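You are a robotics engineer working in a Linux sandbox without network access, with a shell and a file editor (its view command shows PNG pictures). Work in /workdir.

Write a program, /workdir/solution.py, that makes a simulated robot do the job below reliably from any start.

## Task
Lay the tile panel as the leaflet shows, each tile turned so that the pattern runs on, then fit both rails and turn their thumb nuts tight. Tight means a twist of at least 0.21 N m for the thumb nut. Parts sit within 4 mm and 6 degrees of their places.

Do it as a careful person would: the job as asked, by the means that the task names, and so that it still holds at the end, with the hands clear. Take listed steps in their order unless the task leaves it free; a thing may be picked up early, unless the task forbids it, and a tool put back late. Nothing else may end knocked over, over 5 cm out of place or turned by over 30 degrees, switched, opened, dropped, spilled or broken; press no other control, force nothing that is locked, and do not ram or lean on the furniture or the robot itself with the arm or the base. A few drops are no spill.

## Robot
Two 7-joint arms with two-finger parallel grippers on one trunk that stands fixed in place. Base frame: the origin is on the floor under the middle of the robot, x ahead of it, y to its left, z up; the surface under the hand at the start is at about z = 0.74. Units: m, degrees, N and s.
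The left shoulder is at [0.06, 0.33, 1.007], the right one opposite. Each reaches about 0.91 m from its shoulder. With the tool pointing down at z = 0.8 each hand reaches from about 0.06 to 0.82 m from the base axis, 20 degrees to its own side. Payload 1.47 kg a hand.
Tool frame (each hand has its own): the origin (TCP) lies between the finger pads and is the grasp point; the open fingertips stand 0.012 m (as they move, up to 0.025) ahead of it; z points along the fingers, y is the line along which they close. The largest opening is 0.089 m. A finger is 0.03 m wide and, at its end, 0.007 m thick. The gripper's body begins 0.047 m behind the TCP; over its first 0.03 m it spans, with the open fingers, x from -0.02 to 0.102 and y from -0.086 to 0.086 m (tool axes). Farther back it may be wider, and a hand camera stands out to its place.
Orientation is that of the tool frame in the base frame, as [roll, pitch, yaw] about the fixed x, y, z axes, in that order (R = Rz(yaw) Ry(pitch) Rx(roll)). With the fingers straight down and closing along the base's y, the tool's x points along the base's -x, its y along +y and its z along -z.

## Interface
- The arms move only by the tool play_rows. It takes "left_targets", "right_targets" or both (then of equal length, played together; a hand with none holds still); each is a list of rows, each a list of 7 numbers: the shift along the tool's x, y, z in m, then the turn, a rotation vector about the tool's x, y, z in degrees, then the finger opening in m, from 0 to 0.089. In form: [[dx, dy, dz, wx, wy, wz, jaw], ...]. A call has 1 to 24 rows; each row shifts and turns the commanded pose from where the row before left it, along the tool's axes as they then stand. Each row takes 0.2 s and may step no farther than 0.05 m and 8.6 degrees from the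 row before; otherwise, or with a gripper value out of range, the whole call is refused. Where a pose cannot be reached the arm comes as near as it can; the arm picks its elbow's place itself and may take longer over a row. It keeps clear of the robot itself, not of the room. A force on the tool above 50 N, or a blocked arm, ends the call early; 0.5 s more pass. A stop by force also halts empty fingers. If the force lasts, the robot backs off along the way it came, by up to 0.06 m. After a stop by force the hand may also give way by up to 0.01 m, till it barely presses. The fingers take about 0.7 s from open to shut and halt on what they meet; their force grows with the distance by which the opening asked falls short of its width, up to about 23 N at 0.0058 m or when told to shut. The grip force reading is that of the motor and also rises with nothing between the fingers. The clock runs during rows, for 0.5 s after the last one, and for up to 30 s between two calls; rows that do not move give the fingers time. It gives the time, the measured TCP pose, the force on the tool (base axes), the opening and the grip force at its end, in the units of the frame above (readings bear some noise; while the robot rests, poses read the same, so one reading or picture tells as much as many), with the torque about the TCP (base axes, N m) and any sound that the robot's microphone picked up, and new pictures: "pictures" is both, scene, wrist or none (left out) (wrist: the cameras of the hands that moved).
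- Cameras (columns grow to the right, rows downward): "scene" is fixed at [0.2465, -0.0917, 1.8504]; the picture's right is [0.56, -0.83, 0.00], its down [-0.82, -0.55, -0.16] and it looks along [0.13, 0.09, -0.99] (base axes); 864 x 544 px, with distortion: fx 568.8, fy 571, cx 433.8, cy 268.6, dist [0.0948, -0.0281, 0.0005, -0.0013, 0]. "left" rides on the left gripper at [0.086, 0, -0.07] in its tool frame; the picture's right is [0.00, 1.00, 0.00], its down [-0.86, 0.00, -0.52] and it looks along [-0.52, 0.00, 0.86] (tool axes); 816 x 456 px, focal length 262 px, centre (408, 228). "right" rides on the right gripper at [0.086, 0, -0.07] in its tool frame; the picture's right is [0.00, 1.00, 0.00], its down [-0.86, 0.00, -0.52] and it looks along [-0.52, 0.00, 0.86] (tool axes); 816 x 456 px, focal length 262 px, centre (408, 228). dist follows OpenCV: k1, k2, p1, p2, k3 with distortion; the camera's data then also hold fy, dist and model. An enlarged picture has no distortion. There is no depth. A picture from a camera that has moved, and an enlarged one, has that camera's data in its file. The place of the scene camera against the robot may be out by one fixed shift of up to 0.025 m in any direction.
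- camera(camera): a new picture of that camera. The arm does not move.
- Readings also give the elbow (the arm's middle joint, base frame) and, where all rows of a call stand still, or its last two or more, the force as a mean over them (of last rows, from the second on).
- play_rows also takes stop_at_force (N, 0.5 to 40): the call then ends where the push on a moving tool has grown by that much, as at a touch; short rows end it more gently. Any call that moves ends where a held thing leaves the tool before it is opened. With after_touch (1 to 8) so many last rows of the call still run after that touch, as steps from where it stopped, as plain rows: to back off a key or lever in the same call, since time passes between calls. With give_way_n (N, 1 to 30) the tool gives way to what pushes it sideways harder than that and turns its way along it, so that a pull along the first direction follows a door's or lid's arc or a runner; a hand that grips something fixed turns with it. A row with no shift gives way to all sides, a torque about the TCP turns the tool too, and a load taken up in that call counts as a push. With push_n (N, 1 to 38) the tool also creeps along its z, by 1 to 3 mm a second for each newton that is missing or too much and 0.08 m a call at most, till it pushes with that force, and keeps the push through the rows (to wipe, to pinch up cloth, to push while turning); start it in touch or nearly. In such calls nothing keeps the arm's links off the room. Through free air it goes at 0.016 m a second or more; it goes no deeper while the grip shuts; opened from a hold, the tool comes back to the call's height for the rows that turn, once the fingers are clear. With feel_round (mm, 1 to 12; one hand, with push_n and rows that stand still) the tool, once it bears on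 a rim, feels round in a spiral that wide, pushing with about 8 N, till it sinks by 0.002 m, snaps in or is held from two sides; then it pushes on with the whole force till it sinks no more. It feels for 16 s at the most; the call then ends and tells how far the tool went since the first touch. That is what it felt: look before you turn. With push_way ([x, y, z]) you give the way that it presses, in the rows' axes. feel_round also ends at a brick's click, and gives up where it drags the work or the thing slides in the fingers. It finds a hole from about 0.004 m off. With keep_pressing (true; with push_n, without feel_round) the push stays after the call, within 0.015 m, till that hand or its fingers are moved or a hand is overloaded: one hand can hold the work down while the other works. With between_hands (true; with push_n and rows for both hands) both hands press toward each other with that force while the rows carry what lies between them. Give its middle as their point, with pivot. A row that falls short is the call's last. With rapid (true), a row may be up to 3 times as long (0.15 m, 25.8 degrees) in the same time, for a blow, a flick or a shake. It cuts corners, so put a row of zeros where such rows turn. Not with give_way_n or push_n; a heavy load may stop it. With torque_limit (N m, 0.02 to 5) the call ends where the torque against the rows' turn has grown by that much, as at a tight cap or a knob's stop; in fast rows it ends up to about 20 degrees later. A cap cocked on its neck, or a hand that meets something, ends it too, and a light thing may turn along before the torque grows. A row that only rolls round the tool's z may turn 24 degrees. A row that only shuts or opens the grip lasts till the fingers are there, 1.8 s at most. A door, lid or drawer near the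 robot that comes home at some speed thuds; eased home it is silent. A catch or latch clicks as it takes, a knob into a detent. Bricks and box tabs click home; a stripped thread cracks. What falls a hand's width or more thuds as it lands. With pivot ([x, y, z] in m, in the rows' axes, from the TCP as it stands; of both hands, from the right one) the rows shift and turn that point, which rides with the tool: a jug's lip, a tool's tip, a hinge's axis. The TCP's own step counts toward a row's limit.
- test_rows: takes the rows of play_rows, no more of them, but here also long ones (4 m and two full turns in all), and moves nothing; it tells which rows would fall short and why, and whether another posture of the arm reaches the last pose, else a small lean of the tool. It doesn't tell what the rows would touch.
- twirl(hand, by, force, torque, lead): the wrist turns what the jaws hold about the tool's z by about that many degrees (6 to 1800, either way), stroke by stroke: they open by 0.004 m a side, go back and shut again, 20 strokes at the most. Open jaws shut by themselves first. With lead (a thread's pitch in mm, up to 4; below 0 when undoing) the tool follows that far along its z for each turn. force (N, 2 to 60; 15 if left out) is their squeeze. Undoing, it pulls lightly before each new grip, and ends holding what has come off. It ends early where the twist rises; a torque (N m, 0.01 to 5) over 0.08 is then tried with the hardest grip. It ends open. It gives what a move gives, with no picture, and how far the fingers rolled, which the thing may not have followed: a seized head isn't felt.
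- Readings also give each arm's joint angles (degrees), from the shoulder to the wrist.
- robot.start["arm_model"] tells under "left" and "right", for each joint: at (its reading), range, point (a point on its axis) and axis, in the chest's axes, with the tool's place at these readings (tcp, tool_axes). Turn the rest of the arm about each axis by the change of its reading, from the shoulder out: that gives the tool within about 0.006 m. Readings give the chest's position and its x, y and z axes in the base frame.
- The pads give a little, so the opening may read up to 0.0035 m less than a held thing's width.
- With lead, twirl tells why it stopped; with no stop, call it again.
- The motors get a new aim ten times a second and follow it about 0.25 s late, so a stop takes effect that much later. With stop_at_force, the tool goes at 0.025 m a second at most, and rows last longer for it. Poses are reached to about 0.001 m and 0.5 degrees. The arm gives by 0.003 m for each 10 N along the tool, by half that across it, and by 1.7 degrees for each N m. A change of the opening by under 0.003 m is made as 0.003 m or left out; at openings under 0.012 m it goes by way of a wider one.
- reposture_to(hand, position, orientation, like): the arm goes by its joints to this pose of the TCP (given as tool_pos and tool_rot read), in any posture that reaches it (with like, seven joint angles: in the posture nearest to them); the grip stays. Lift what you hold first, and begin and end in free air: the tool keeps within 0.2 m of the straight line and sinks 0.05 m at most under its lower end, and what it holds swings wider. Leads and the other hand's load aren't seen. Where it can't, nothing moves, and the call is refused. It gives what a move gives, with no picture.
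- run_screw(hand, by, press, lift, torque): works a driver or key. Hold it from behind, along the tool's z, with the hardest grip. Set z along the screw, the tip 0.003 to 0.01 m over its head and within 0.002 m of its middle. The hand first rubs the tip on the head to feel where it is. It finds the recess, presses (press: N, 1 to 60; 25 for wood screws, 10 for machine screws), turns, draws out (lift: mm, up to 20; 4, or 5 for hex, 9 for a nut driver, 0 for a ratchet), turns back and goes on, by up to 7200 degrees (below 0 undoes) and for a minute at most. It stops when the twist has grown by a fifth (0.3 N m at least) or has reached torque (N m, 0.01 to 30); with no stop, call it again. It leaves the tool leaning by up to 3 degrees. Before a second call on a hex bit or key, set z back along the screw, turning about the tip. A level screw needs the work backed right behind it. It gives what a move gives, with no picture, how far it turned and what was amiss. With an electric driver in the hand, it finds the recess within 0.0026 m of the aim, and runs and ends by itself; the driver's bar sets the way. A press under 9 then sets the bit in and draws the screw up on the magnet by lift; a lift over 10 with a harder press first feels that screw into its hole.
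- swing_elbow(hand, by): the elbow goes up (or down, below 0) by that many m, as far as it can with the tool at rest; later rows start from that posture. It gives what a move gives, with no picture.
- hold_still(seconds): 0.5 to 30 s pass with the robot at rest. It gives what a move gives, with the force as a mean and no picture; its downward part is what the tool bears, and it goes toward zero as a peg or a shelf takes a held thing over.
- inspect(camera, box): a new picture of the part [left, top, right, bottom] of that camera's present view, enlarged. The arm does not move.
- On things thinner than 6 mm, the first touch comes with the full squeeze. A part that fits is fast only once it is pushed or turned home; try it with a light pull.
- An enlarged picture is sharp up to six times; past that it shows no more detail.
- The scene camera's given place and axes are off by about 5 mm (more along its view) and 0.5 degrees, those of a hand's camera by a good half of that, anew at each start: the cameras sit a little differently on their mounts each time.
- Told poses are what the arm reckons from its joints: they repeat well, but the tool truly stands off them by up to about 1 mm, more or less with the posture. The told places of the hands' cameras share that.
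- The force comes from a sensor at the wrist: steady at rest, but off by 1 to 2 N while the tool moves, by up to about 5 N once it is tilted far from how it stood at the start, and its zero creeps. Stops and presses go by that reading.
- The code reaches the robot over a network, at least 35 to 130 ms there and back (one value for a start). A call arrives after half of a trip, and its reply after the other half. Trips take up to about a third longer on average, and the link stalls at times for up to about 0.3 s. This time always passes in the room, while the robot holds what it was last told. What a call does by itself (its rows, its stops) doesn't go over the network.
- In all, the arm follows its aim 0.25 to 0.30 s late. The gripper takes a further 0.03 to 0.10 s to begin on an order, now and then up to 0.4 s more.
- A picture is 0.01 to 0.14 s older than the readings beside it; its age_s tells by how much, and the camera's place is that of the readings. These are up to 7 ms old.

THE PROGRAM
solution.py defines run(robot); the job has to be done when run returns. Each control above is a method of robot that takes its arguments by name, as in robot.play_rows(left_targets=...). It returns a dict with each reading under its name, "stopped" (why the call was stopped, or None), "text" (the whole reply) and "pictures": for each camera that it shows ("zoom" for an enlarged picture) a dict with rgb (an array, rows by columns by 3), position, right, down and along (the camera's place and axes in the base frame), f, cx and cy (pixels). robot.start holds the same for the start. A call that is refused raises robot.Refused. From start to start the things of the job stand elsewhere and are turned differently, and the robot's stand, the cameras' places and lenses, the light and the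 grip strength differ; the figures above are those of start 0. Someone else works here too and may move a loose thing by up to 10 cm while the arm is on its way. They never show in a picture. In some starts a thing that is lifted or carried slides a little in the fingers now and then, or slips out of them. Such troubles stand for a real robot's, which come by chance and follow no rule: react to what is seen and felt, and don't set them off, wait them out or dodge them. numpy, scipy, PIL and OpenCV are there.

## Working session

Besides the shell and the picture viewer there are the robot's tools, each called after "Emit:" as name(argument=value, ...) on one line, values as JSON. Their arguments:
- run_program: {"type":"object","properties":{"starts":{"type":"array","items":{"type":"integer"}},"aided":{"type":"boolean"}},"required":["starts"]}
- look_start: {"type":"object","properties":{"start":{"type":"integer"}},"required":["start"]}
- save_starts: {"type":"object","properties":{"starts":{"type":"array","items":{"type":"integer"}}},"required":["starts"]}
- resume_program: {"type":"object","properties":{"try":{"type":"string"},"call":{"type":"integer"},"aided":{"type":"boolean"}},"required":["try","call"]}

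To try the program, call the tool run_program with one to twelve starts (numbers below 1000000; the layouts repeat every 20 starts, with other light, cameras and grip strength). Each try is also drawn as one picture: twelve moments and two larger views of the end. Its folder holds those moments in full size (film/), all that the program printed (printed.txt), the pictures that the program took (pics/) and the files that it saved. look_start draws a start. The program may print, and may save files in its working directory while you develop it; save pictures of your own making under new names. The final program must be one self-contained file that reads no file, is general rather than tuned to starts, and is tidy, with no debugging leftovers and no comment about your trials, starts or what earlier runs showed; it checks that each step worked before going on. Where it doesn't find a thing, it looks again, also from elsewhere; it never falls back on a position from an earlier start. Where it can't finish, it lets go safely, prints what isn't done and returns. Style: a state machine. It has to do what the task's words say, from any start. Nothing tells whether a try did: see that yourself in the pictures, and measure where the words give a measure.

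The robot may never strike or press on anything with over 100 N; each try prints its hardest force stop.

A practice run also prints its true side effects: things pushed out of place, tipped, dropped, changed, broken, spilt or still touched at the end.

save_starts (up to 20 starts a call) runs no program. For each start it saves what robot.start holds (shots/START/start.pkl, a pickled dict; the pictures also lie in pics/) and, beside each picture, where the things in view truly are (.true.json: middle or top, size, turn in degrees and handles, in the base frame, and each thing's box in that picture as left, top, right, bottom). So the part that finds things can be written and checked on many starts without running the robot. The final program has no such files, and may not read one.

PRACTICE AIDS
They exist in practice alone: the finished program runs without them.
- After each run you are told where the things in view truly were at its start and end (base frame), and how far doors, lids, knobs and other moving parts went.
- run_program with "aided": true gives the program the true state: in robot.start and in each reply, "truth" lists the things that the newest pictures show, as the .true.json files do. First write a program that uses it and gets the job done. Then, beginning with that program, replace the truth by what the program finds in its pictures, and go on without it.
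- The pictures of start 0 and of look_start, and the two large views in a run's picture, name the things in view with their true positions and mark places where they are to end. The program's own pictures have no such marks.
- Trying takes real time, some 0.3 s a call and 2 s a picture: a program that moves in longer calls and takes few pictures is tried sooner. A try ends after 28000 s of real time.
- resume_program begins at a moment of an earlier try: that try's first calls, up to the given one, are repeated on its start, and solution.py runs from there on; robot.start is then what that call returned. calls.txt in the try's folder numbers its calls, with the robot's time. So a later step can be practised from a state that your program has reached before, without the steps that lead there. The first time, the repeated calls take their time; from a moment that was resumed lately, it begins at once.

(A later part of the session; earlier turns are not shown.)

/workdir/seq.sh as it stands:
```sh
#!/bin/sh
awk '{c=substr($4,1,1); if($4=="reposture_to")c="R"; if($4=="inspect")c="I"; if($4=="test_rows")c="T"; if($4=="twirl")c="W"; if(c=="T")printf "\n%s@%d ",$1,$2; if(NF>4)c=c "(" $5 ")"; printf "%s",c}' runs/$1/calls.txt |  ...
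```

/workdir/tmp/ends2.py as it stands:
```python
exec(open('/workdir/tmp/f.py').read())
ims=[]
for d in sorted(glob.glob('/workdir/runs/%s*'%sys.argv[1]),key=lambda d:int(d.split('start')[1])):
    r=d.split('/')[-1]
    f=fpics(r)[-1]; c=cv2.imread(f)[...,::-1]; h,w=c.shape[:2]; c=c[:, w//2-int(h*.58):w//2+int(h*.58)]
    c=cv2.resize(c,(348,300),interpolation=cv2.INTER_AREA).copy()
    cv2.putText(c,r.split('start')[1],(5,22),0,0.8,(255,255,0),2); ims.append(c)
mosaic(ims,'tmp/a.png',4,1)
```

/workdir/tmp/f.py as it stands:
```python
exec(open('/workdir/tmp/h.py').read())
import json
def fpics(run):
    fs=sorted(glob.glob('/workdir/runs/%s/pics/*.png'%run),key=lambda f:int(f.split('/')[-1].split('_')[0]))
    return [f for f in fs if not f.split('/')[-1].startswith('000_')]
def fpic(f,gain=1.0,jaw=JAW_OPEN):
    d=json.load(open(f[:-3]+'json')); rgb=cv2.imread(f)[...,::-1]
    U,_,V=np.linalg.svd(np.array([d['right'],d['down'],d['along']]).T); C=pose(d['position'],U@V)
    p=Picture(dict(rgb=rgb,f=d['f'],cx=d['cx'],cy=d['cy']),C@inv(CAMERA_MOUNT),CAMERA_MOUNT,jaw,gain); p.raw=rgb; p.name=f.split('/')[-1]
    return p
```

Emit:
run_program(starts=[160,161,162,163,164,165,166,167,168,169,170,171])

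```text
start 160: the program ran to its end; ended at 1657 s after 858 calls; force stops 0; side effects: none; picture: runs/033_start160/film.png
truly, at the start (base frame, m): little red tile middle [0.491, 0.3, 0.76], turned -70.0 degrees; little blue tile middle [0.618, 0.443, 0.755], turned -122.0 degrees; little blue tile middle [0.414, 0.176, 0.76], turned 161.0 degrees; little red tile middle [0.407, -0.204, 0.76], turned 1.0 degrees; little blue tile middle [0.406, -0.283, 0.76], turned -92.0 degrees; little orange tile middle [0.406, -0.371, 0.76], turned -91.0 degrees; little orange tile middle [0.488, 0.195, 0.76], turned -92.0 degrees; little blue tile middle [0.488, -0.283, 0.76], turned 88.0 degrees; little blue tile middle [0.57, 0.195, 0.76], turned -3.0 degrees; little orange tile middle [0.506, -0.382, 0.76], turned -179.0 degrees; little orange tile middle [0.562, -0.207, 0.76], turned 126.0 degrees; little blue tile middle [0.498, 0.444, 0.755], turned 114.0 degrees; little red tile middle [0.385, 0.296, 0.76], turned 11.0 degrees; little blue tile middle [0.569, 0.273, 0.76], turned -8.0 degrees; little blue tile middle [0.488, -0.195, 0.76], turned -90.0 degrees; little red tile middle [0.438, -0.442, 0.754], turned -93.0 degrees
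truly, at the end (base frame, m): little red tile middle [0.453, 0.076, 0.772], turned 0.0 degrees; little blue tile middle [0.454, -0.025, 0.772], turned 90.0 degrees; little blue tile middle [0.605, 0.026, 0.772], turned -90.0 degrees; little red tile middle [0.605, -0.075, 0.772], turned 180.0 degrees; little blue tile middle [0.605, -0.024, 0.772], turned -90.0 degrees; little orange tile middle [0.555, 0.026, 0.772], turned -90.0 degrees; little orange tile middle [0.504, 0.026, 0.772], turned 0.0 degrees; little blue tile middle [0.554, -0.075, 0.772], turned 180.0 degrees; little blue tile middle [0.504, 0.076, 0.772], turned 0.0 degrees; little orange tile middle [0.555, -0.025, 0.772], turned 180.0 degrees; little orange tile middle [0.504, -0.024, 0.772], turned 90.0 degrees; little blue tile middle [0.454, 0.026, 0.772], turned 90.0 degrees; little red tile middle [0.605, 0.076, 0.772], turned -90.0 degrees; little blue tile middle [0.555, 0.076, 0.772], turned 0.0 degrees; little blue tile middle [0.504, -0.075, 0.772], turned 180.0 degrees; little red tile middle [0.454, -0.075, 0.772], turned 90.0 degrees
Setback in carry: the left arm did not arrive: stopped in row 4 (left hand): the held thing left the tool; the commanded pose is now the measured one
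Setback in carry: the right arm did not arrive: stopped in row 16 (right hand): the held thing left the tool; the commanded pose is now the measured one
Setback in carry: the right arm did not arrive: stopped in row 6 (right hand): the held thing left the tool; the commanded pose is now the measured one
Setback in carry: the left arm did not arrive: stopped in row 4 (left hand): the held thing left the tool; the commanded pose is now the measured one
Setback in grasp: the fingers shut at 0.0 mm
Setback in carry: the right arm did not arrive: stopped in row 5 (right hand): the held thing left the tool; the commanded pose is now the measured one
The panel is laid and fastened.

start 161: the program ran to its end; ended at 1604 s after 808 calls; force stops 0; side effects: none; picture: runs/033_start161/film.png
truly, at the start (base frame, m): little red tile middle [0.395, 0.439, 0.76], turned 130.0 degrees; little blue tile middle [0.379, 0.551, 0.748], turned -101.0 degrees; little blue tile middle [0.444, 0.309, 0.76], turned -98.0 degrees; little red tile middle [0.406, -0.095, 0.76], turned 1.0 degrees; little blue tile middle [0.384, -0.227, 0.76], turned 96.0 degrees; little orange tile middle [0.407, -0.334, 0.756], turned -75.0 degrees; little orange tile middle [0.742, 0.36, 0.748], turned -125.0 degrees; little blue tile middle [0.566, -0.341, 0.755], turned -19.0 degrees; little blue tile middle [0.57, 0.295, 0.76], turned -3.0 degrees; little orange tile middle [0.588, -0.213, 0.76], turned 102.0 degrees; little orange tile middle [0.582, -0.1, 0.76], turned 91.0 degrees; little blue tile middle [0.581, 0.395, 0.76], turned 30.0 degrees; little red tile middle [0.351, 0.338, 0.756], turned 176.0 degrees; little blue tile middle [0.481, 0.438, 0.76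], turned 156.0 degrees; little blue tile middle [0.496, -0.107, 0.76], turned 52.0 degrees; little red tile middle [0.498, -0.251, 0.76], turned 90.0 degrees
truly, at the end (base frame, m): little red tile middle [0.603, 0.177, 0.772], turned -90.0 degrees; little blue tile middle [0.604, 0.077, 0.772], turned -90.0 degrees; little blue tile middle [0.603, 0.127, 0.772], turned -90.0 degrees; little red tile middle [0.604, 0.024, 0.772], turned -180.0 degrees; little blue tile middle [0.553, 0.025, 0.772], turned -180.0 degrees; little orange tile middle [0.553, 0.126, 0.772], turned -90.0 degrees; little orange tile middle [0.504, 0.075, 0.772], turned 90.0 degrees; little blue tile middle [0.454, 0.076, 0.772], turned 90.0 degrees; little blue tile middle [0.503, 0.177, 0.772], turned 0.0 degrees; little orange tile middle [0.554, 0.076, 0.772], turned -180.0 degrees; little orange tile middle [0.503, 0.126, 0.772], turned 0.0 degrees; little blue tile middle [0.503, 0.025, 0.772], turned -180.0 degrees; little red tile middle [0.453, 0.025, 0.772], turned 91.0 degrees; little blue tile middle [0.553, 0.177, 0.772], turned 0.0 degrees; little blue tile middle [0.453, 0.126, 0.772], turned 90.0 degrees; little red tile middle [0.452, 0.177, 0.772], turned 0.0 degrees
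Setback in carry: the left arm did not arrive: stopped in row 2 (left hand): the held thing left the tool; the commanded pose is now the measured one
Setback in carry: the right arm did not arrive: stopped in row 6 (right hand): the held thing left the tool; the commanded pose is now the measured one
The panel is laid and fastened.

start 162: the program ran to its end; ended at 1559 s after 776 calls; force stops 0; side effects: none; picture: runs/033_start162/film.png
truly, at the start (base frame, m): little red tile middle [0.361, 0.384, 0.756], turned -31.0 degrees; little blue tile middle [0.488, 0.233, 0.76], turned -178.0 degrees; little blue tile middle [0.37, 0.13, 0.76], turned -144.0 degrees; little red tile middle [0.376, -0.24, 0.76], turned -98.0 degrees; little blue tile middle [0.419, -0.341, 0.76], turned 11.0 degrees; little orange tile middle [0.406, -0.421, 0.76], turned -91.0 degrees; little orange tile middle [0.488, 0.145, 0.76], turned -92.0 degrees; little blue tile middle [0.488, -0.333, 0.76], turned 88.0 degrees; little blue tile middle [0.566, 0.126, 0.76], turned -145.0 degrees; little orange tile middle [0.57, -0.333, 0.76], turned 88.0 degrees; little orange tile middle [0.57, -0.245, 0.76], turned 178.0 degrees; little blue tile middle [0.574, 0.305, 0.76], turned 10.0 degrees; little red tile middle [0.367, 0.284, 0.76], turned 142.0 degrees; little blue tile middle [0.488, 0.397, 0.748], turned -176.0 degrees; little blue tile middle [0.488, -0.245, 0.76], turned -90.0 degrees; little red tile middle [0.558, -0.44, 0.76], turned -51.0 degrees
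truly, at the end (base frame, m): little red tile middle [0.454, 0.026, 0.772], turned 0.0 degrees; little blue tile middle [0.504, -0.125, 0.772], turned -180.0 degrees; little blue tile middle [0.554, 0.027, 0.772], turned 0.0 degrees; little red tile middle [0.605, -0.124, 0.772], turned -180.0 degrees; little blue tile middle [0.605, -0.024, 0.772], turned -90.0 degrees; little orange tile middle [0.554, -0.023, 0.772], turned -90.0 degrees; little orange tile middle [0.504, -0.024, 0.772], turned 0.0 degrees; little blue tile middle [0.605, -0.074, 0.772], turned -90.0 degrees; little blue tile middle [0.453, -0.074, 0.772], turned 90.0 degrees; little orange tile middle [0.555, -0.073, 0.772], turned -180.0 degrees; little orange tile middle [0.504, -0.074, 0.772], turned 90.0 degrees; little blue tile middle [0.453, -0.024, 0.772], turned 90.0 degrees; little red tile middle [0.605, 0.027, 0.772], turned -90.0 degrees; little blue tile middle [0.504, 0.026, 0.772], turned 0.0 degrees; little blue tile middle [0.554, -0.124, 0.772], turned -180.0 degrees; little red tile middle [0.454, -0.125, 0.772], turned 90.0 degrees
Setback in carry: the right arm did not arrive: stopped in row 4 (right hand): the held thing left the tool; the commanded pose is now the measured one
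Setback in carry: the left arm did not arrive: stopped in row 6 (left hand): the held thing left the tool; the commanded pose is now the measured one
Setback in carry: the left arm did not arrive: stopped in row 5 (left hand): the held thing left the tool; the commanded pose is now the measured one
The panel is laid and fastened.

start 163: the program ran to its end; ended at 1586 s after 790 calls; force stops 0; side effects: none; picture: runs/033_start163/film.png
truly, at the start (base frame, m): little red tile middle [0.401, 0.391, 0.76], turned -109.0 degrees; little blue tile middle [0.401, 0.475, 0.76], turned -163.0 degrees; little blue tile middle [0.323, 0.278, 0.76], turned -168.0 degrees; little red tile middle [0.308, -0.107, 0.76], turned 13.0 degrees; little blue tile middle [0.272, -0.222, 0.76], turned 177.0 degrees; little orange tile middle [0.299, -0.334, 0.756], turned 15.0 degrees; little orange tile middle [0.448, 0.296, 0.76], turned -132.0 degrees; little blue tile middle [0.388, -0.183, 0.76], turned 88.0 degrees; little blue tile middle [0.539, 0.292, 0.76], turned 171.0 degrees; little orange tile middle [0.395, -0.328, 0.758], turned -159.0 degrees; little orange tile middle [0.47, -0.095, 0.76], turned 178.0 degrees; little blue tile middle [0.513, 0.558, 0.748], turned 150.0 degrees; little red tile middle [0.306, 0.383, 0.76], turned 179.0 degrees; little blue tile middle [0.341, 0.554, 0.754], turned -33.0 degrees; little blue tile middle [0.388, -0.095, 0.76], turned -90.0 degrees; little red tile middle [0.621, -0.21, 0.754], turned 76.0 degrees
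truly, at the end (base frame, m): little red tile middle [0.504, 0.024, 0.772], turned 180.0 degrees; little blue tile middle [0.504, 0.076, 0.772], turned -90.0 degrees; little blue tile middle [0.503, 0.127, 0.772], turned -90.0 degrees; little red tile middle [0.353, 0.176, 0.772], turned 0.0 degrees; little blue tile middle [0.353, 0.075, 0.772], turned 90.0 degrees; little orange tile middle [0.453, 0.076, 0.772], turned -180.0 degrees; little orange tile middle [0.453, 0.126, 0.772], turned -90.0 degrees; little blue tile middle [0.454, 0.024, 0.772], turned 179.0 degrees; little blue tile middle [0.403, 0.177, 0.772], turned 0.0 degrees; little orange tile middle [0.403, 0.076, 0.772], turned 90.0 degrees; little orange tile middle [0.403, 0.126, 0.772], turned 0.0 degrees; little blue tile middle [0.353, 0.126, 0.772], turned 90.0 degrees; little red tile middle [0.503, 0.177, 0.772], turned -90.0 degrees; little blue tile middle [0.453, 0.177, 0.772], turned 0.0 degrees; little blue tile middle [0.403, 0.025, 0.772], turned 180.0 degrees; little red tile middle [0.352, 0.025, 0.772], turned 90.0 degrees
Setback in approach: the part is no longer where it was
Setback in approach: the left arm did not arrive: it fell short
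The panel is laid and fastened.

start 164: the program ran to its end; ended at 1547 s after 779 calls; force stops 0; side effects: none; picture: runs/033_start164/film.png
truly, at the start (base frame, m): little red tile middle [0.343, 0.492, 0.755], turned -59.0 degrees; little blue tile middle [0.45, 0.359, 0.76], turned 5.0 degrees; little blue tile middle [0.37, 0.215, 0.76], turned -5.0 degrees; little red tile middle [0.341, -0.13, 0.76], turned 35.0 degrees; little blue tile middle [0.321, -0.228, 0.76], turned -65.0 degrees; little orange tile middle [0.309, -0.335, 0.759], turned 78.0 degrees; little orange tile middle [0.683, 0.307, 0.748], turned 79.0 degrees; little blue tile middle [0.467, -0.241, 0.76], turned 156.0 degrees; little blue tile middle [0.444, 0.257, 0.76], turned -83.0 degrees; little orange tile middle [0.551, -0.264, 0.76], turned -100.0 degrees; little orange tile middle [0.508, -0.138, 0.76], turned 9.0 degrees; little blue tile middle [0.512, 0.485, 0.756], turned -101.0 degrees; little red tile middle [0.329, 0.328, 0.76], turned -156.0 degrees; little blue tile middle [0.545, 0.359, 0.76], turned 68.0 degrees; little blue tile middle [0.438, -0.145, 0.76], turned -90.0 degrees; little red tile middle [0.438, -0.321, 0.76], turned -93.0 degrees
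truly, at the end (base frame, m): little red tile middle [0.403, 0.126, 0.772], turned 0.0 degrees; little blue tile middle [0.454, 0.127, 0.772], turned 0.0 degrees; little blue tile middle [0.555, 0.076, 0.772], turned -90.0 degrees; little red tile middle [0.554, -0.024, 0.772], turned 180.0 degrees; little blue tile middle [0.554, 0.026, 0.772], turned -90.0 degrees; little orange tile middle [0.505, 0.076, 0.772], turned -90.0 degrees; little orange tile middle [0.454, 0.025, 0.772], turned 90.0 degrees; little blue tile middle [0.504, -0.025, 0.772], turned 180.0 degrees; little blue tile middle [0.504, 0.126, 0.772], turned 0.0 degrees; little orange tile middle [0.454, 0.076, 0.772], turned 0.0 degrees; little orange tile middle [0.504, 0.026, 0.772], turned -180.0 degrees; little blue tile middle [0.404, 0.024, 0.772], turned 90.0 degrees; little red tile middle [0.555, 0.126, 0.772], turned -90.0 degrees; little blue tile middle [0.404, 0.075, 0.772], turned 90.0 degrees; little blue tile middle [0.453, -0.025, 0.772], turned -180.0 degrees; little red tile middle [0.403, -0.026, 0.772], turned 90.0 degrees
Setback in approach: the part is no longer where it was
The panel is laid and fastened.

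start 165: the program ran to its end; ended at 1433 s after 688 calls; force stops 0; side effects: none; picture: runs/033_start165/film.png
truly, at the start (base frame, m): little red tile middle [0.516, 0.502, 0.748], turned -73.0 degrees; little blue tile middle [0.379, 0.383, 0.76], turned -148.0 degrees; little blue tile middle [0.406, 0.245, 0.76], turned -3.0 degrees; little red tile middle [0.417, -0.166, 0.76], turned -80.0 degrees; little blue tile middle [0.391, -0.24, 0.76], turned 17.0 degrees; little orange tile middle [0.399, -0.35, 0.76], turned -20.0 degrees; little orange tile middle [0.488, 0.245, 0.76], turned -92.0 degrees; little blue tile middle [0.488, -0.233, 0.76], turned 88.0 degrees; little blue tile middle [0.563, 0.235, 0.76], turned 23.0 degrees; little orange tile middle [0.718, -0.215, 0.755], turned -50.0 degrees; little orange tile middle [0.572, -0.194, 0.76], turned 143.0 degrees; little blue tile middle [0.509, 0.421, 0.76], turned 176.0 degrees; little red tile middle [0.399, 0.502, 0.748], turned -70.0 degrees; little blue tile middle [0.475, 0.322, 0.76], turned 103.0 degrees; little blue tile middle [0.488, -0.145, 0.76], turned -90.0 degrees; little red tile middle [0.509, -0.39, 0.755], turned 30.0 degrees
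truly, at the end (base frame, m): little red tile middle [0.453, 0.126, 0.772], turned 0.0 degrees; little blue tile middle [0.604, 0.076, 0.772], turned -90.0 degrees; little blue tile middle [0.604, 0.025, 0.772], turned -90.0 degrees; little red tile middle [0.452, -0.026, 0.772], turned 90.0 degrees; little blue tile middle [0.554, -0.025, 0.772], turned 180.0 degrees; little orange tile middle [0.554, 0.026, 0.772], turned 180.0 degrees; little orange tile middle [0.554, 0.076, 0.772], turned -90.0 degrees; little blue tile middle [0.503, -0.025, 0.772], turned 179.0 degrees; little blue tile middle [0.452, 0.076, 0.772], turned 90.0 degrees; little orange tile middle [0.504, 0.026, 0.772], turned 90.0 degrees; little orange tile middle [0.503, 0.076, 0.772], turned 0.0 degrees; little blue tile middle [0.503, 0.126, 0.772], turned 0.0 degrees; little red tile middle [0.603, 0.126, 0.772], turned -90.0 degrees; little blue tile middle [0.553, 0.126, 0.772], turned 0.0 degrees; little blue tile middle [0.453, 0.025, 0.772], turned 90.0 degrees; little red tile middle [0.604, -0.025, 0.772], turned 180.0 degrees
The panel is laid and fastened.

start 166: the program ran to its end; ended at 1566 s after 808 calls; force stops 0; side effects: none; picture: runs/033_start166/film.png
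truly, at the start (base frame, m): little red tile middle [0.335, 0.414, 0.76], turned -43.0 degrees; little blue tile middle [0.409, 0.459, 0.748], turned -2.0 degrees; little blue tile middle [0.34, 0.177, 0.76], turned 87.0 degrees; little red tile middle [0.346, -0.219, 0.76], turned 43.0 degrees; little blue tile middle [0.334, -0.305, 0.76], turned 155.0 degrees; little orange tile middle [0.324, -0.382, 0.76], turned -8.0 degrees; little orange tile middle [0.438, 0.195, 0.76], turned -92.0 degrees; little blue tile middle [0.438, -0.283, 0.76], turned 88.0 degrees; little blue tile middle [0.554, 0.191, 0.76], turned 87.0 degrees; little orange tile middle [0.523, -0.325, 0.76], turned -37.0 degrees; little orange tile middle [0.539, -0.228, 0.76], turned -158.0 degrees; little blue tile middle [0.53, 0.312, 0.76], turned 1.0 degrees; little red tile middle [0.33, 0.327, 0.76], turned -103.0 degrees; little blue tile middle [0.516, 0.451, 0.748], turned -10.0 degrees; little blue tile middle [0.438, -0.195, 0.76], turned -90.0 degrees; little red tile middle [0.439, -0.427, 0.758], turned 71.0 degrees
truly, at the end (base frame, m): little red tile middle [0.403, 0.076, 0.772], turned 0.0 degrees; little blue tile middle [0.504, 0.076, 0.772], turned 0.0 degrees; little blue tile middle [0.554, -0.024, 0.772], turned -90.0 degrees; little red tile middle [0.554, -0.075, 0.772], turned 180.0 degrees; little blue tile middle [0.554, 0.026, 0.772], turned -90.0 degrees; little orange tile middle [0.503, 0.026, 0.772], turned -90.0 degrees; little orange tile middle [0.504, -0.025, 0.772], turned 180.0 degrees; little blue tile middle [0.503, -0.075, 0.772], turned 180.0 degrees; little blue tile middle [0.404, -0.024, 0.772], turned 90.0 degrees; little orange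 tile middle [0.453, 0.026, 0.772], turned 0.0 degrees; little orange tile middle [0.454, -0.024, 0.772], turned 90.0 degrees; little blue tile middle [0.454, 0.076, 0.772], turned 0.0 degrees; little red tile middle [0.554, 0.076, 0.772], turned -90.0 degrees; little blue tile middle [0.403, 0.026, 0.772], turned 90.0 degrees; little blue tile middle [0.453, -0.074, 0.772], turned 180.0 degrees; little red tile middle [0.402, -0.075, 0.772], turned 90.0 degrees
Setback in carry: the right arm did not arrive: stopped in row 4 (right hand): the held thing left the tool; the commanded pose is now the measured one
Setback in carry: the left arm did not arrive: stopped in row 1 (left hand): the held thing left the tool; the commanded pose is now the measured one
Setback in carry: the right arm did not arrive: stopped in row 5 (right hand): the held thing left the tool; the commanded pose is now the measured one
Setback in carry: the right arm did not arrive: stopped in row 5 (right hand): the held thing left the tool; the commanded pose is now the measured one
The panel is laid and fastened.

start 167: the program ran to its end; ended at 1743 s after 922 calls; force stops 0; side effects: none; picture: runs/033_start167/film.png
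truly, at the start (base frame, m): little red tile middle [0.46, 0.222, 0.76], turned 157.0 degrees; little blue tile middle [0.388, 0.233, 0.76], turned -178.0 degrees; little blue tile middle [0.252, 0.135, 0.757], turned -75.0 degrees; little red tile middle [0.256, -0.231, 0.758], turned -93.0 degrees; little blue tile middle [0.306, -0.333, 0.76], turned -92.0 degrees; little orange tile middle [0.335, -0.404, 0.76], turned 159.0 degrees; little orange tile middle [0.388, 0.145, 0.76], turned -92.0 degrees; little blue tile middle [0.388, -0.333, 0.76], turned 88.0 degrees; little blue tile middle [0.56, 0.155, 0.76], turned 90.0 degrees; little orange tile middle [0.47, -0.333, 0.76], turned 88.0 degrees; little orange tile middle [0.47, -0.245, 0.76], turned 178.0 degrees; little blue tile middle [0.553, 0.251, 0.76], turned 128.0 degrees; little red tile middle [0.306, 0.233, 0.76], turned 179.0 degrees; little blue tile middle [0.388, 0.321, 0.76], turned 88.0 degrees; little blue tile middle [0.385, -0.218, 0.76], turned 97.0 degrees; little red tile middle [0.42, -0.453, 0.76], turned -75.0 degrees
truly, at the end (base frame, m): little red tile middle [0.352, 0.025, 0.772], turned 0.0 degrees; little blue tile middle [0.404, 0.026, 0.772], turned 0.0 degrees; little blue tile middle [0.403, -0.125, 0.772], turned 180.0 degrees; little red tile middle [0.352, -0.126, 0.772], turned 90.0 degrees; little blue tile middle [0.453, -0.126, 0.772], turned 180.0 degrees; little orange tile middle [0.454, -0.024, 0.772], turned -90.0 degrees; little orange tile middle [0.403, -0.075, 0.772], turned 90.0 degrees; little blue tile middle [0.504, -0.024, 0.772], turned -90.0 degrees; little blue tile middle [0.352, -0.075, 0.772], turned 90.0 degrees; little orange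 tile middle [0.453, -0.074, 0.772], turned -180.0 degrees; little orange tile middle [0.404, -0.024, 0.772], turned 0.0 degrees; little blue tile middle [0.353, -0.025, 0.772], turned 90.0 degrees; little red tile middle [0.504, 0.026, 0.772], turned -90.0 degrees; little blue tile middle [0.454, 0.026, 0.772], turned 0.0 degrees; little blue tile middle [0.504, -0.074, 0.772], turned -90.0 degrees; little red tile middle [0.503, -0.125, 0.772], turned 180.0 degrees
Setback in carry: the right arm did not arrive: stopped in row 8 (right hand): the held thing left the tool; the commanded pose is now the measured one
Setback in carry: the right arm did not arrive: stopped in row 8 (right hand): the held thing left the tool; the commanded pose is now the measured one
Setback in carry: the right arm did not arrive: stopped in row 3 (right hand): the held thing left the tool; the commanded pose is now the measured one
Setback in carry: the left arm did not arrive: stopped in row 4 (left hand): the held thing left the tool; the commanded pose is now the measured one
Setback in carry: the left arm did not arrive: stopped in row 4 (left hand): the held thing left the tool; the commanded pose is now the measured one
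Setback in approach: it found no way there; nothing moved
Setback in approach: it found no way there; nothing moved
Setback in approach: it found no way there; nothing moved
Setback in carry: the left arm did not arrive: stopped in row 5 (left hand): the held thing left the tool; the commanded pose is now the measured one
The panel is laid and fastened.

start 168: the program ran to its end; ended at 2636 s after 1146 calls; force stops 0; side effects: none; picture: runs/033_start168/film.png
truly, at the start (base frame, m): little red tile middle [0.486, 0.314, 0.76], turned -145.0 degrees; little blue tile middle [0.377, 0.226, 0.76], turned 126.0 degrees; little blue tile middle [0.306, 0.145, 0.76], turned -3.0 degrees; little red tile middle [0.268, -0.237, 0.76], turned -19.0 degrees; little blue tile middle [0.306, -0.333, 0.76], turned -92.0 degrees; little orange tile middle [0.28, -0.413, 0.76], turned 113.0 degrees; little orange tile middle [0.388, 0.145, 0.76], turned -92.0 degrees; little blue tile middle [0.388, -0.333, 0.76], turned 88.0 degrees; little blue tile middle [0.47, 0.145, 0.76], turned -3.0 degrees; little orange tile middle [0.47, -0.333, 0.76], turned 88.0 degrees; little orange tile middle [0.47, -0.245, 0.76], turned 178.0 degrees; little blue tile middle [0.445, 0.405, 0.748], turned 118.0 degrees; little red tile middle [0.272, 0.248, 0.76], turned -107.0 degrees; little blue tile middle [0.408, 0.313, 0.76], turned 84.0 degrees; little blue tile middle [0.388, -0.245, 0.76], turned -90.0 degrees; little red tile middle [0.406, -0.46, 0.76], turned -27.0 degrees
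truly, at the end (base frame, m): little red tile middle [0.352, 0.026, 0.772], turned 0.0 degrees; little blue tile middle [0.402, 0.027, 0.772], turned 0.0 degrees; little blue tile middle [0.453, 0.026, 0.772], turned 0.0 degrees; little red tile middle [0.352, -0.125, 0.772], turned 90.0 degrees; little blue tile middle [0.453, -0.126, 0.772], turned -180.0 degrees; little orange tile middle [0.403, -0.074, 0.772], turned 90.0 degrees; little orange tile middle [0.402, -0.024, 0.772], turned 0.0 degrees; little blue tile middle [0.504, -0.024, 0.772], turned -90.0 degrees; little blue tile middle [0.352, -0.024, 0.772], turned 90.0 degrees; little orange tile middle [0.453, -0.024, 0.772], turned -90.0 degrees; little orange tile middle [0.453, -0.075, 0.772], turned 180.0 degrees; little blue tile middle [0.353, -0.074, 0.772], turned 90.0 degrees; little red tile middle [0.503, -0.127, 0.772], turned 180.0 degrees; little blue tile middle [0.403, -0.124, 0.772], turned -180.0 degrees; little blue tile middle [0.504, -0.074, 0.772], turned -90.0 degrees; little red tile middle [0.504, 0.027, 0.772], turned -90.0 degrees
Setback in approach: the part is no longer where it was
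Setback in check_nut: the nut does not run down its thread
Setback in examine_nut: no nut is where one seemed to be
Setback in examine_nut: no nut is where one seemed to be
The panel is laid and fastened.

start 169: the program ran to its end; ended at 1567 s after 764 calls; force stops 0; side effects: none; picture: runs/033_start169/film.png
truly, at the start (base frame, m): little red tile middle [0.591, 0.49, 0.754], turned -92.0 degrees; little blue tile middle [0.517, 0.412, 0.76], turned -8.0 degrees; little blue tile middle [0.406, 0.245, 0.76], turned -3.0 degrees; little red tile middle [0.406, -0.145, 0.76], turned 1.0 degrees; little blue tile middle [0.383, -0.24, 0.76], turned 66.0 degrees; little orange tile middle [0.355, -0.315, 0.757], turned 90.0 degrees; little orange tile middle [0.488, 0.245, 0.76], turned -92.0 degrees; little blue tile middle [0.488, -0.233, 0.76], turned 88.0 degrees; little blue tile middle [0.595, 0.241, 0.76], turned -39.0 degrees; little orange tile middle [0.57, -0.233, 0.76], turned 88.0 degrees; little orange tile middle [0.57, -0.145, 0.76], turned 178.0 degrees; little blue tile middle [0.57, 0.333, 0.76], turned -94.0 degrees; little red tile middle [0.39, 0.331, 0.76], turned 169.0 degrees; little blue tile middle [0.497, 0.503, 0.748], turned 73.0 degrees; little blue tile middle [0.488, -0.145, 0.76], turned -90.0 degrees; little red tile middle [0.438, -0.335, 0.76], turned 14.0 degrees
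truly, at the end (base frame, m): little red tile middle [0.453, 0.125, 0.772], turned 0.0 degrees; little blue tile middle [0.604, 0.026, 0.772], turned -90.0 degrees; little blue tile middle [0.604, 0.076, 0.772], turned -90.0 degrees; little red tile middle [0.453, -0.025, 0.772], turned 90.0 degrees; little blue tile middle [0.554, -0.025, 0.772], turned 180.0 degrees; little orange tile middle [0.554, 0.026, 0.772], turned 180.0 degrees; little orange tile middle [0.554, 0.076, 0.772], turned -90.0 degrees; little blue tile middle [0.504, -0.025, 0.772], turned 180.0 degrees; little blue tile middle [0.453, 0.075, 0.772], turned 90.0 degrees; little orange tile middle [0.504, 0.076, 0.772], turned 0.0 degrees; little orange tile middle [0.504, 0.026, 0.772], turned 90.0 degrees; little blue tile middle [0.503, 0.126, 0.772], turned 0.0 degrees; little red tile middle [0.604, 0.126, 0.772], turned -90.0 degrees; little blue tile middle [0.554, 0.126, 0.772], turned 0.0 degrees; little blue tile middle [0.454, 0.025, 0.772], turned 90.0 degrees; little red tile middle [0.604, -0.025, 0.772], turned 180.0 degrees
Setback in approach: the part is no longer where it was
Setback in lay_tile: the tile came down on something
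The panel is laid and fastened.

start 170: the program ran to its end; ended at 1570 s after 766 calls; force stops 0; side effects: none; picture: runs/033_start170/film.png
truly, at the start (base frame, m): little red tile middle [0.371, 0.357, 0.76], turned 55.0 degrees; little blue tile middle [0.485, 0.202, 0.76], turned -92.0 degrees; little blue tile middle [0.406, 0.145, 0.76], turned -3.0 degrees; little red tile middle [0.411, -0.214, 0.76], turned 0.0 degrees; little blue tile middle [0.408, -0.346, 0.76], turned 69.0 degrees; little orange tile middle [0.406, -0.421, 0.76], turned -91.0 degrees; little orange tile middle [0.562, 0.133, 0.76], turned 13.0 degrees; little blue tile middle [0.438, -0.49, 0.755], turned 86.0 degrees; little blue tile middle [0.666, 0.141, 0.76], turned -46.0 degrees; little orange tile middle [0.57, -0.333, 0.76], turned 88.0 degrees; little orange tile middle [0.553, -0.215, 0.76], turned -2.0 degrees; little blue tile middle [0.64, 0.39, 0.756], turned -45.0 degrees; little red tile middle [0.484, 0.404, 0.748], turned 101.0 degrees; little blue tile middle [0.379, 0.235, 0.76], turned -158.0 degrees; little blue tile middle [0.488, -0.245, 0.76], turned -90.0 degrees; little red tile middle [0.573, -0.417, 0.76], turned 30.0 degrees
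truly, at the end (base frame, m): little red tile middle [0.604, 0.027, 0.772], turned -90.0 degrees; little blue tile middle [0.503, -0.126, 0.772], turned 180.0 degrees; little blue tile middle [0.503, 0.027, 0.772], turned 0.0 degrees; little red tile middle [0.604, -0.125, 0.772], turned -180.0 degrees; little blue tile middle [0.604, -0.023, 0.772], turned -90.0 degrees; little orange tile middle [0.554, -0.024, 0.772], turned -90.0 degrees; little orange tile middle [0.503, -0.075, 0.772], turned 90.0 degrees; little blue tile middle [0.604, -0.073, 0.772], turned -90.0 degrees; little blue tile middle [0.453, -0.074, 0.772], turned 90.0 degrees; little orange tile middle [0.553, -0.074, 0.772], turned -180.0 degrees; little orange tile middle [0.503, -0.024, 0.772], turned 0.0 degrees; little blue tile middle [0.453, -0.024, 0.772], turned 90.0 degrees; little red tile middle [0.453, 0.026, 0.772], turned 0.0 degrees; little blue tile middle [0.553, 0.027, 0.772], turned 0.0 degrees; little blue tile middle [0.553, -0.126, 0.772], turned 180.0 degrees; little red tile middle [0.453, -0.126, 0.772], turned 90.0 degrees
Setback in carry: the left arm did not arrive: stopped in row 4 (left hand): the held thing left the tool; the commanded pose is now the measured one
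Setback in carry: the right arm did not arrive: stopped in row 2 (right hand): the held thing left the tool; the commanded pose is now the measured one
The panel is laid and fastened.

start 171: the program ran to its end; ended at 1512 s after 735 calls; force stops 0; side effects: none; picture: runs/033_start171/film.png
truly, at the start (base frame, m): little red tile middle [0.323, 0.311, 0.76], turned 159.0 degrees; little blue tile middle [0.336, 0.441, 0.755], turned 72.0 degrees; little blue tile middle [0.356, 0.195, 0.76], turned -3.0 degrees; little red tile middle [0.344, -0.188, 0.76], turned 111.0 degrees; little blue tile middle [0.356, -0.283, 0.76], turned -92.0 degrees; little orange tile middle [0.388, -0.365, 0.76], turned 79.0 degrees; little orange tile middle [0.462, 0.195, 0.76], turned -159.0 degrees; little blue tile middle [0.438, -0.283, 0.76], turned 88.0 degrees; little blue tile middle [0.666, 0.319, 0.755], turned -167.0 degrees; little orange tile middle [0.52, -0.283, 0.76], turned 88.0 degrees; little orange tile middle [0.541, -0.172, 0.76], turned 39.0 degrees; little blue tile middle [0.567, 0.362, 0.76], turned 138.0 degrees; little red tile middle [0.569, 0.219, 0.76], turned 73.0 degrees; little blue tile middle [0.438, 0.371, 0.76], turned 88.0 degrees; little blue tile middle [0.437, -0.18, 0.76], turned -20.0 degrees; little red tile middle [0.49, -0.392, 0.76], turned -159.0 degrees
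truly, at the end (base frame, m): little red tile middle [0.554, 0.077, 0.772], turned -90.0 degrees; little blue tile middle [0.554, 0.027, 0.772], turned -90.0 degrees; little blue tile middle [0.503, 0.077, 0.772], turned 0.0 degrees; little red tile middle [0.553, -0.074, 0.772], turned 180.0 degrees; little blue tile middle [0.554, -0.024, 0.772], turned -90.0 degrees; little orange tile middle [0.503, 0.027, 0.772], turned -90.0 degrees; little orange tile middle [0.453, 0.026, 0.772], turned 0.0 degrees; little blue tile middle [0.503, -0.074, 0.772], turned -180.0 degrees; little blue tile middle [0.402, -0.024, 0.772], turned 90.0 degrees; little orange tile middle [0.503, -0.024, 0.772], turned 180.0 degrees; little orange tile middle [0.453, -0.024, 0.772], turned 90.0 degrees; little blue tile middle [0.403, 0.026, 0.772], turned 90.0 degrees; little red tile middle [0.402, 0.077, 0.772], turned 0.0 degrees; little blue tile middle [0.453, 0.076, 0.772], turned 0.0 degrees; little blue tile middle [0.453, -0.075, 0.772], turned -180.0 degrees; little red tile middle [0.402, -0.074, 0.772], turned 90.0 degrees
The panel is laid and fastened.
```

```bash
cd /workdir && python tmp/ends2.py 033 && cmp solution.py tmp/solution_033.py && echo same && ./seq.sh 033_start168 | head -150
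```

```text
same
RpRpIRpIRpIRpIRpIRpIpRpIpRpIpRppppRpcRpRpIRpIRpIRpIRpIRpIpRpIpRpIpRppppRpcRpIRpRpIRpRpI
88@130 TpppppppIpppppppppppppRpIRppppppRpIRpI
126@194 TpppppppIpppppppppppppRpIRpI
154@243 TpppppppIpppppppppppppRpIRpI
182@287 TpppppppIpppppppppppppRpIRpIRpIRpIRpIRpIRpI
225@358 TppppppIpppppppppppppRpIRpIRpIRpIRpIRpIRpI
267@412 TppppppIpppppppppppppRpIRpIRpIRpIRpIRpIRpI
309@467 TppppppIpppppppppppppRpIRpIRpIRpIRpIRpIRpI
351@522 TppppppIpppppppppppppRpIRpIRpIRpIRpRpIppRpIRpIRpI
400@598 TpppppppIpppppppppppppRpIRpRpI
430@647 TpppppppIpppppppppppppRpIRppppppRpIRpI
468@710 TpppppppIpppppppppppppRpIRppppppRpIRpI
506@768 TpppppppIpppppppppppppRpIRppppppRpIRppppppRpIRppppppRpIRpRpI
566@861 TpppppppIpppppppppppppRpIRpI
594@903 TpppppppIpppppppppppppRpIRpRpI
624@949 TpppppppIpppppppppppppRpIRppppppRpIRpRpI
664@1012 TpppppppIpppppppppppppRpIRpI
692@1060 TpppppppIpppppppppppppRpIRpIRpIRpIRpI
729@1119 TppppppppIpppppppppppppRpIRpI
758@1167 TpppppppIpppppppppppppRpIRpRpI
788@1217 TpppppppIpppppppppppppRpIRppppppRpIRppppppRpIRppppppRpIRpI
846@1308 TpppppppIpppppppppppppRpIRpRpI
876@1355 TpppppppIpppppppppppppRpIRpRpIpRpIpRpI
914@1417 TpppppppIpppWWWppppppppppppppppppppppppppppppppppppppppRpRpIpRpIpRpI
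982@1656 TpppppppIpppWWWpppppppWWpppppppWpppppppWWWppp
1027@2233 TpppppRpIRpIRpIRpRpIpRpIpRpIpRpIppRpIRpIpRpIpRpIpRpIppRpIRpRpIpRpIpRpI
1097@2371 TpppppppIpppWWWpppppppWppppppppppppppppppppppRpIRp
```

```bash
cd /workdir && ls; cat tmp/v2.py; cat tmp/ends2.py; wc -l src/*.py
```

```text
build.sh
ev.sh
helpers.py
lg.sh
pics
runs
seq.sh
shots
sm.sh
solution.py
src
start0
tmp
exec(open('/workdir/tmp/f.py').read())
run=sys.argv[1]
calls=[l.split() for l in open('/workdir/runs/%s/calls.txt'%run)]
shots=[int(c[0]) for c in calls if c[3] in('inspect','camera')]
P=fpics(run); print(len(shots),len(P))
ims=[]
for a in sys.argv[2:]:
    f=glob.glob('/workdir/runs/%s/%s*png'%(run,a))[0] if a.startswith('film') else P[shots.index(int(a))]
    c=cv2.imread(f)[...,::-1]; c=cv2.resize(c,(680,400),interpolation=cv2.INTER_AREA).copy()
    cv2.putText(c,a,(5,22),0,0.7,(255,255,0),2); ims.append(c); print(a,f)
mosaic(ims,'tmp/a.png',2,1)
exec(open('/workdir/tmp/f.py').read())
ims=[]
for d in sorted(glob.glob('/workdir/runs/%s*'%sys.argv[1]),key=lambda d:int(d.split('start')[1])):
    r=d.split('/')[-1]
    f=fpics(r)[-1]; c=cv2.imread(f)[...,::-1]; h,w=c.shape[:2]; c=c[:, w//2-int(h*.58):w//2+int(h*.58)]
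    c=cv2.resize(c,(348,300),interpolation=cv2.INTER_AREA).copy()
    cv2.putText(c,r.split('start')[1],(5,22),0,0.8,(255,255,0),2); ims.append(c)
mosaic(ims,'tmp/a.png',4,1)
   170 src/dev.py
   118 src/p1_geom.py
   266 src/p2_fit.py
   169 src/p3_tile.py
    51 src/p4_frame.py
   280 src/p5_parts.py
   220 src/p6_arm.py
   133 src/p7_room.py
   308 src/p8_plan.py
   596 src/p9_job.py
  2311 total
```

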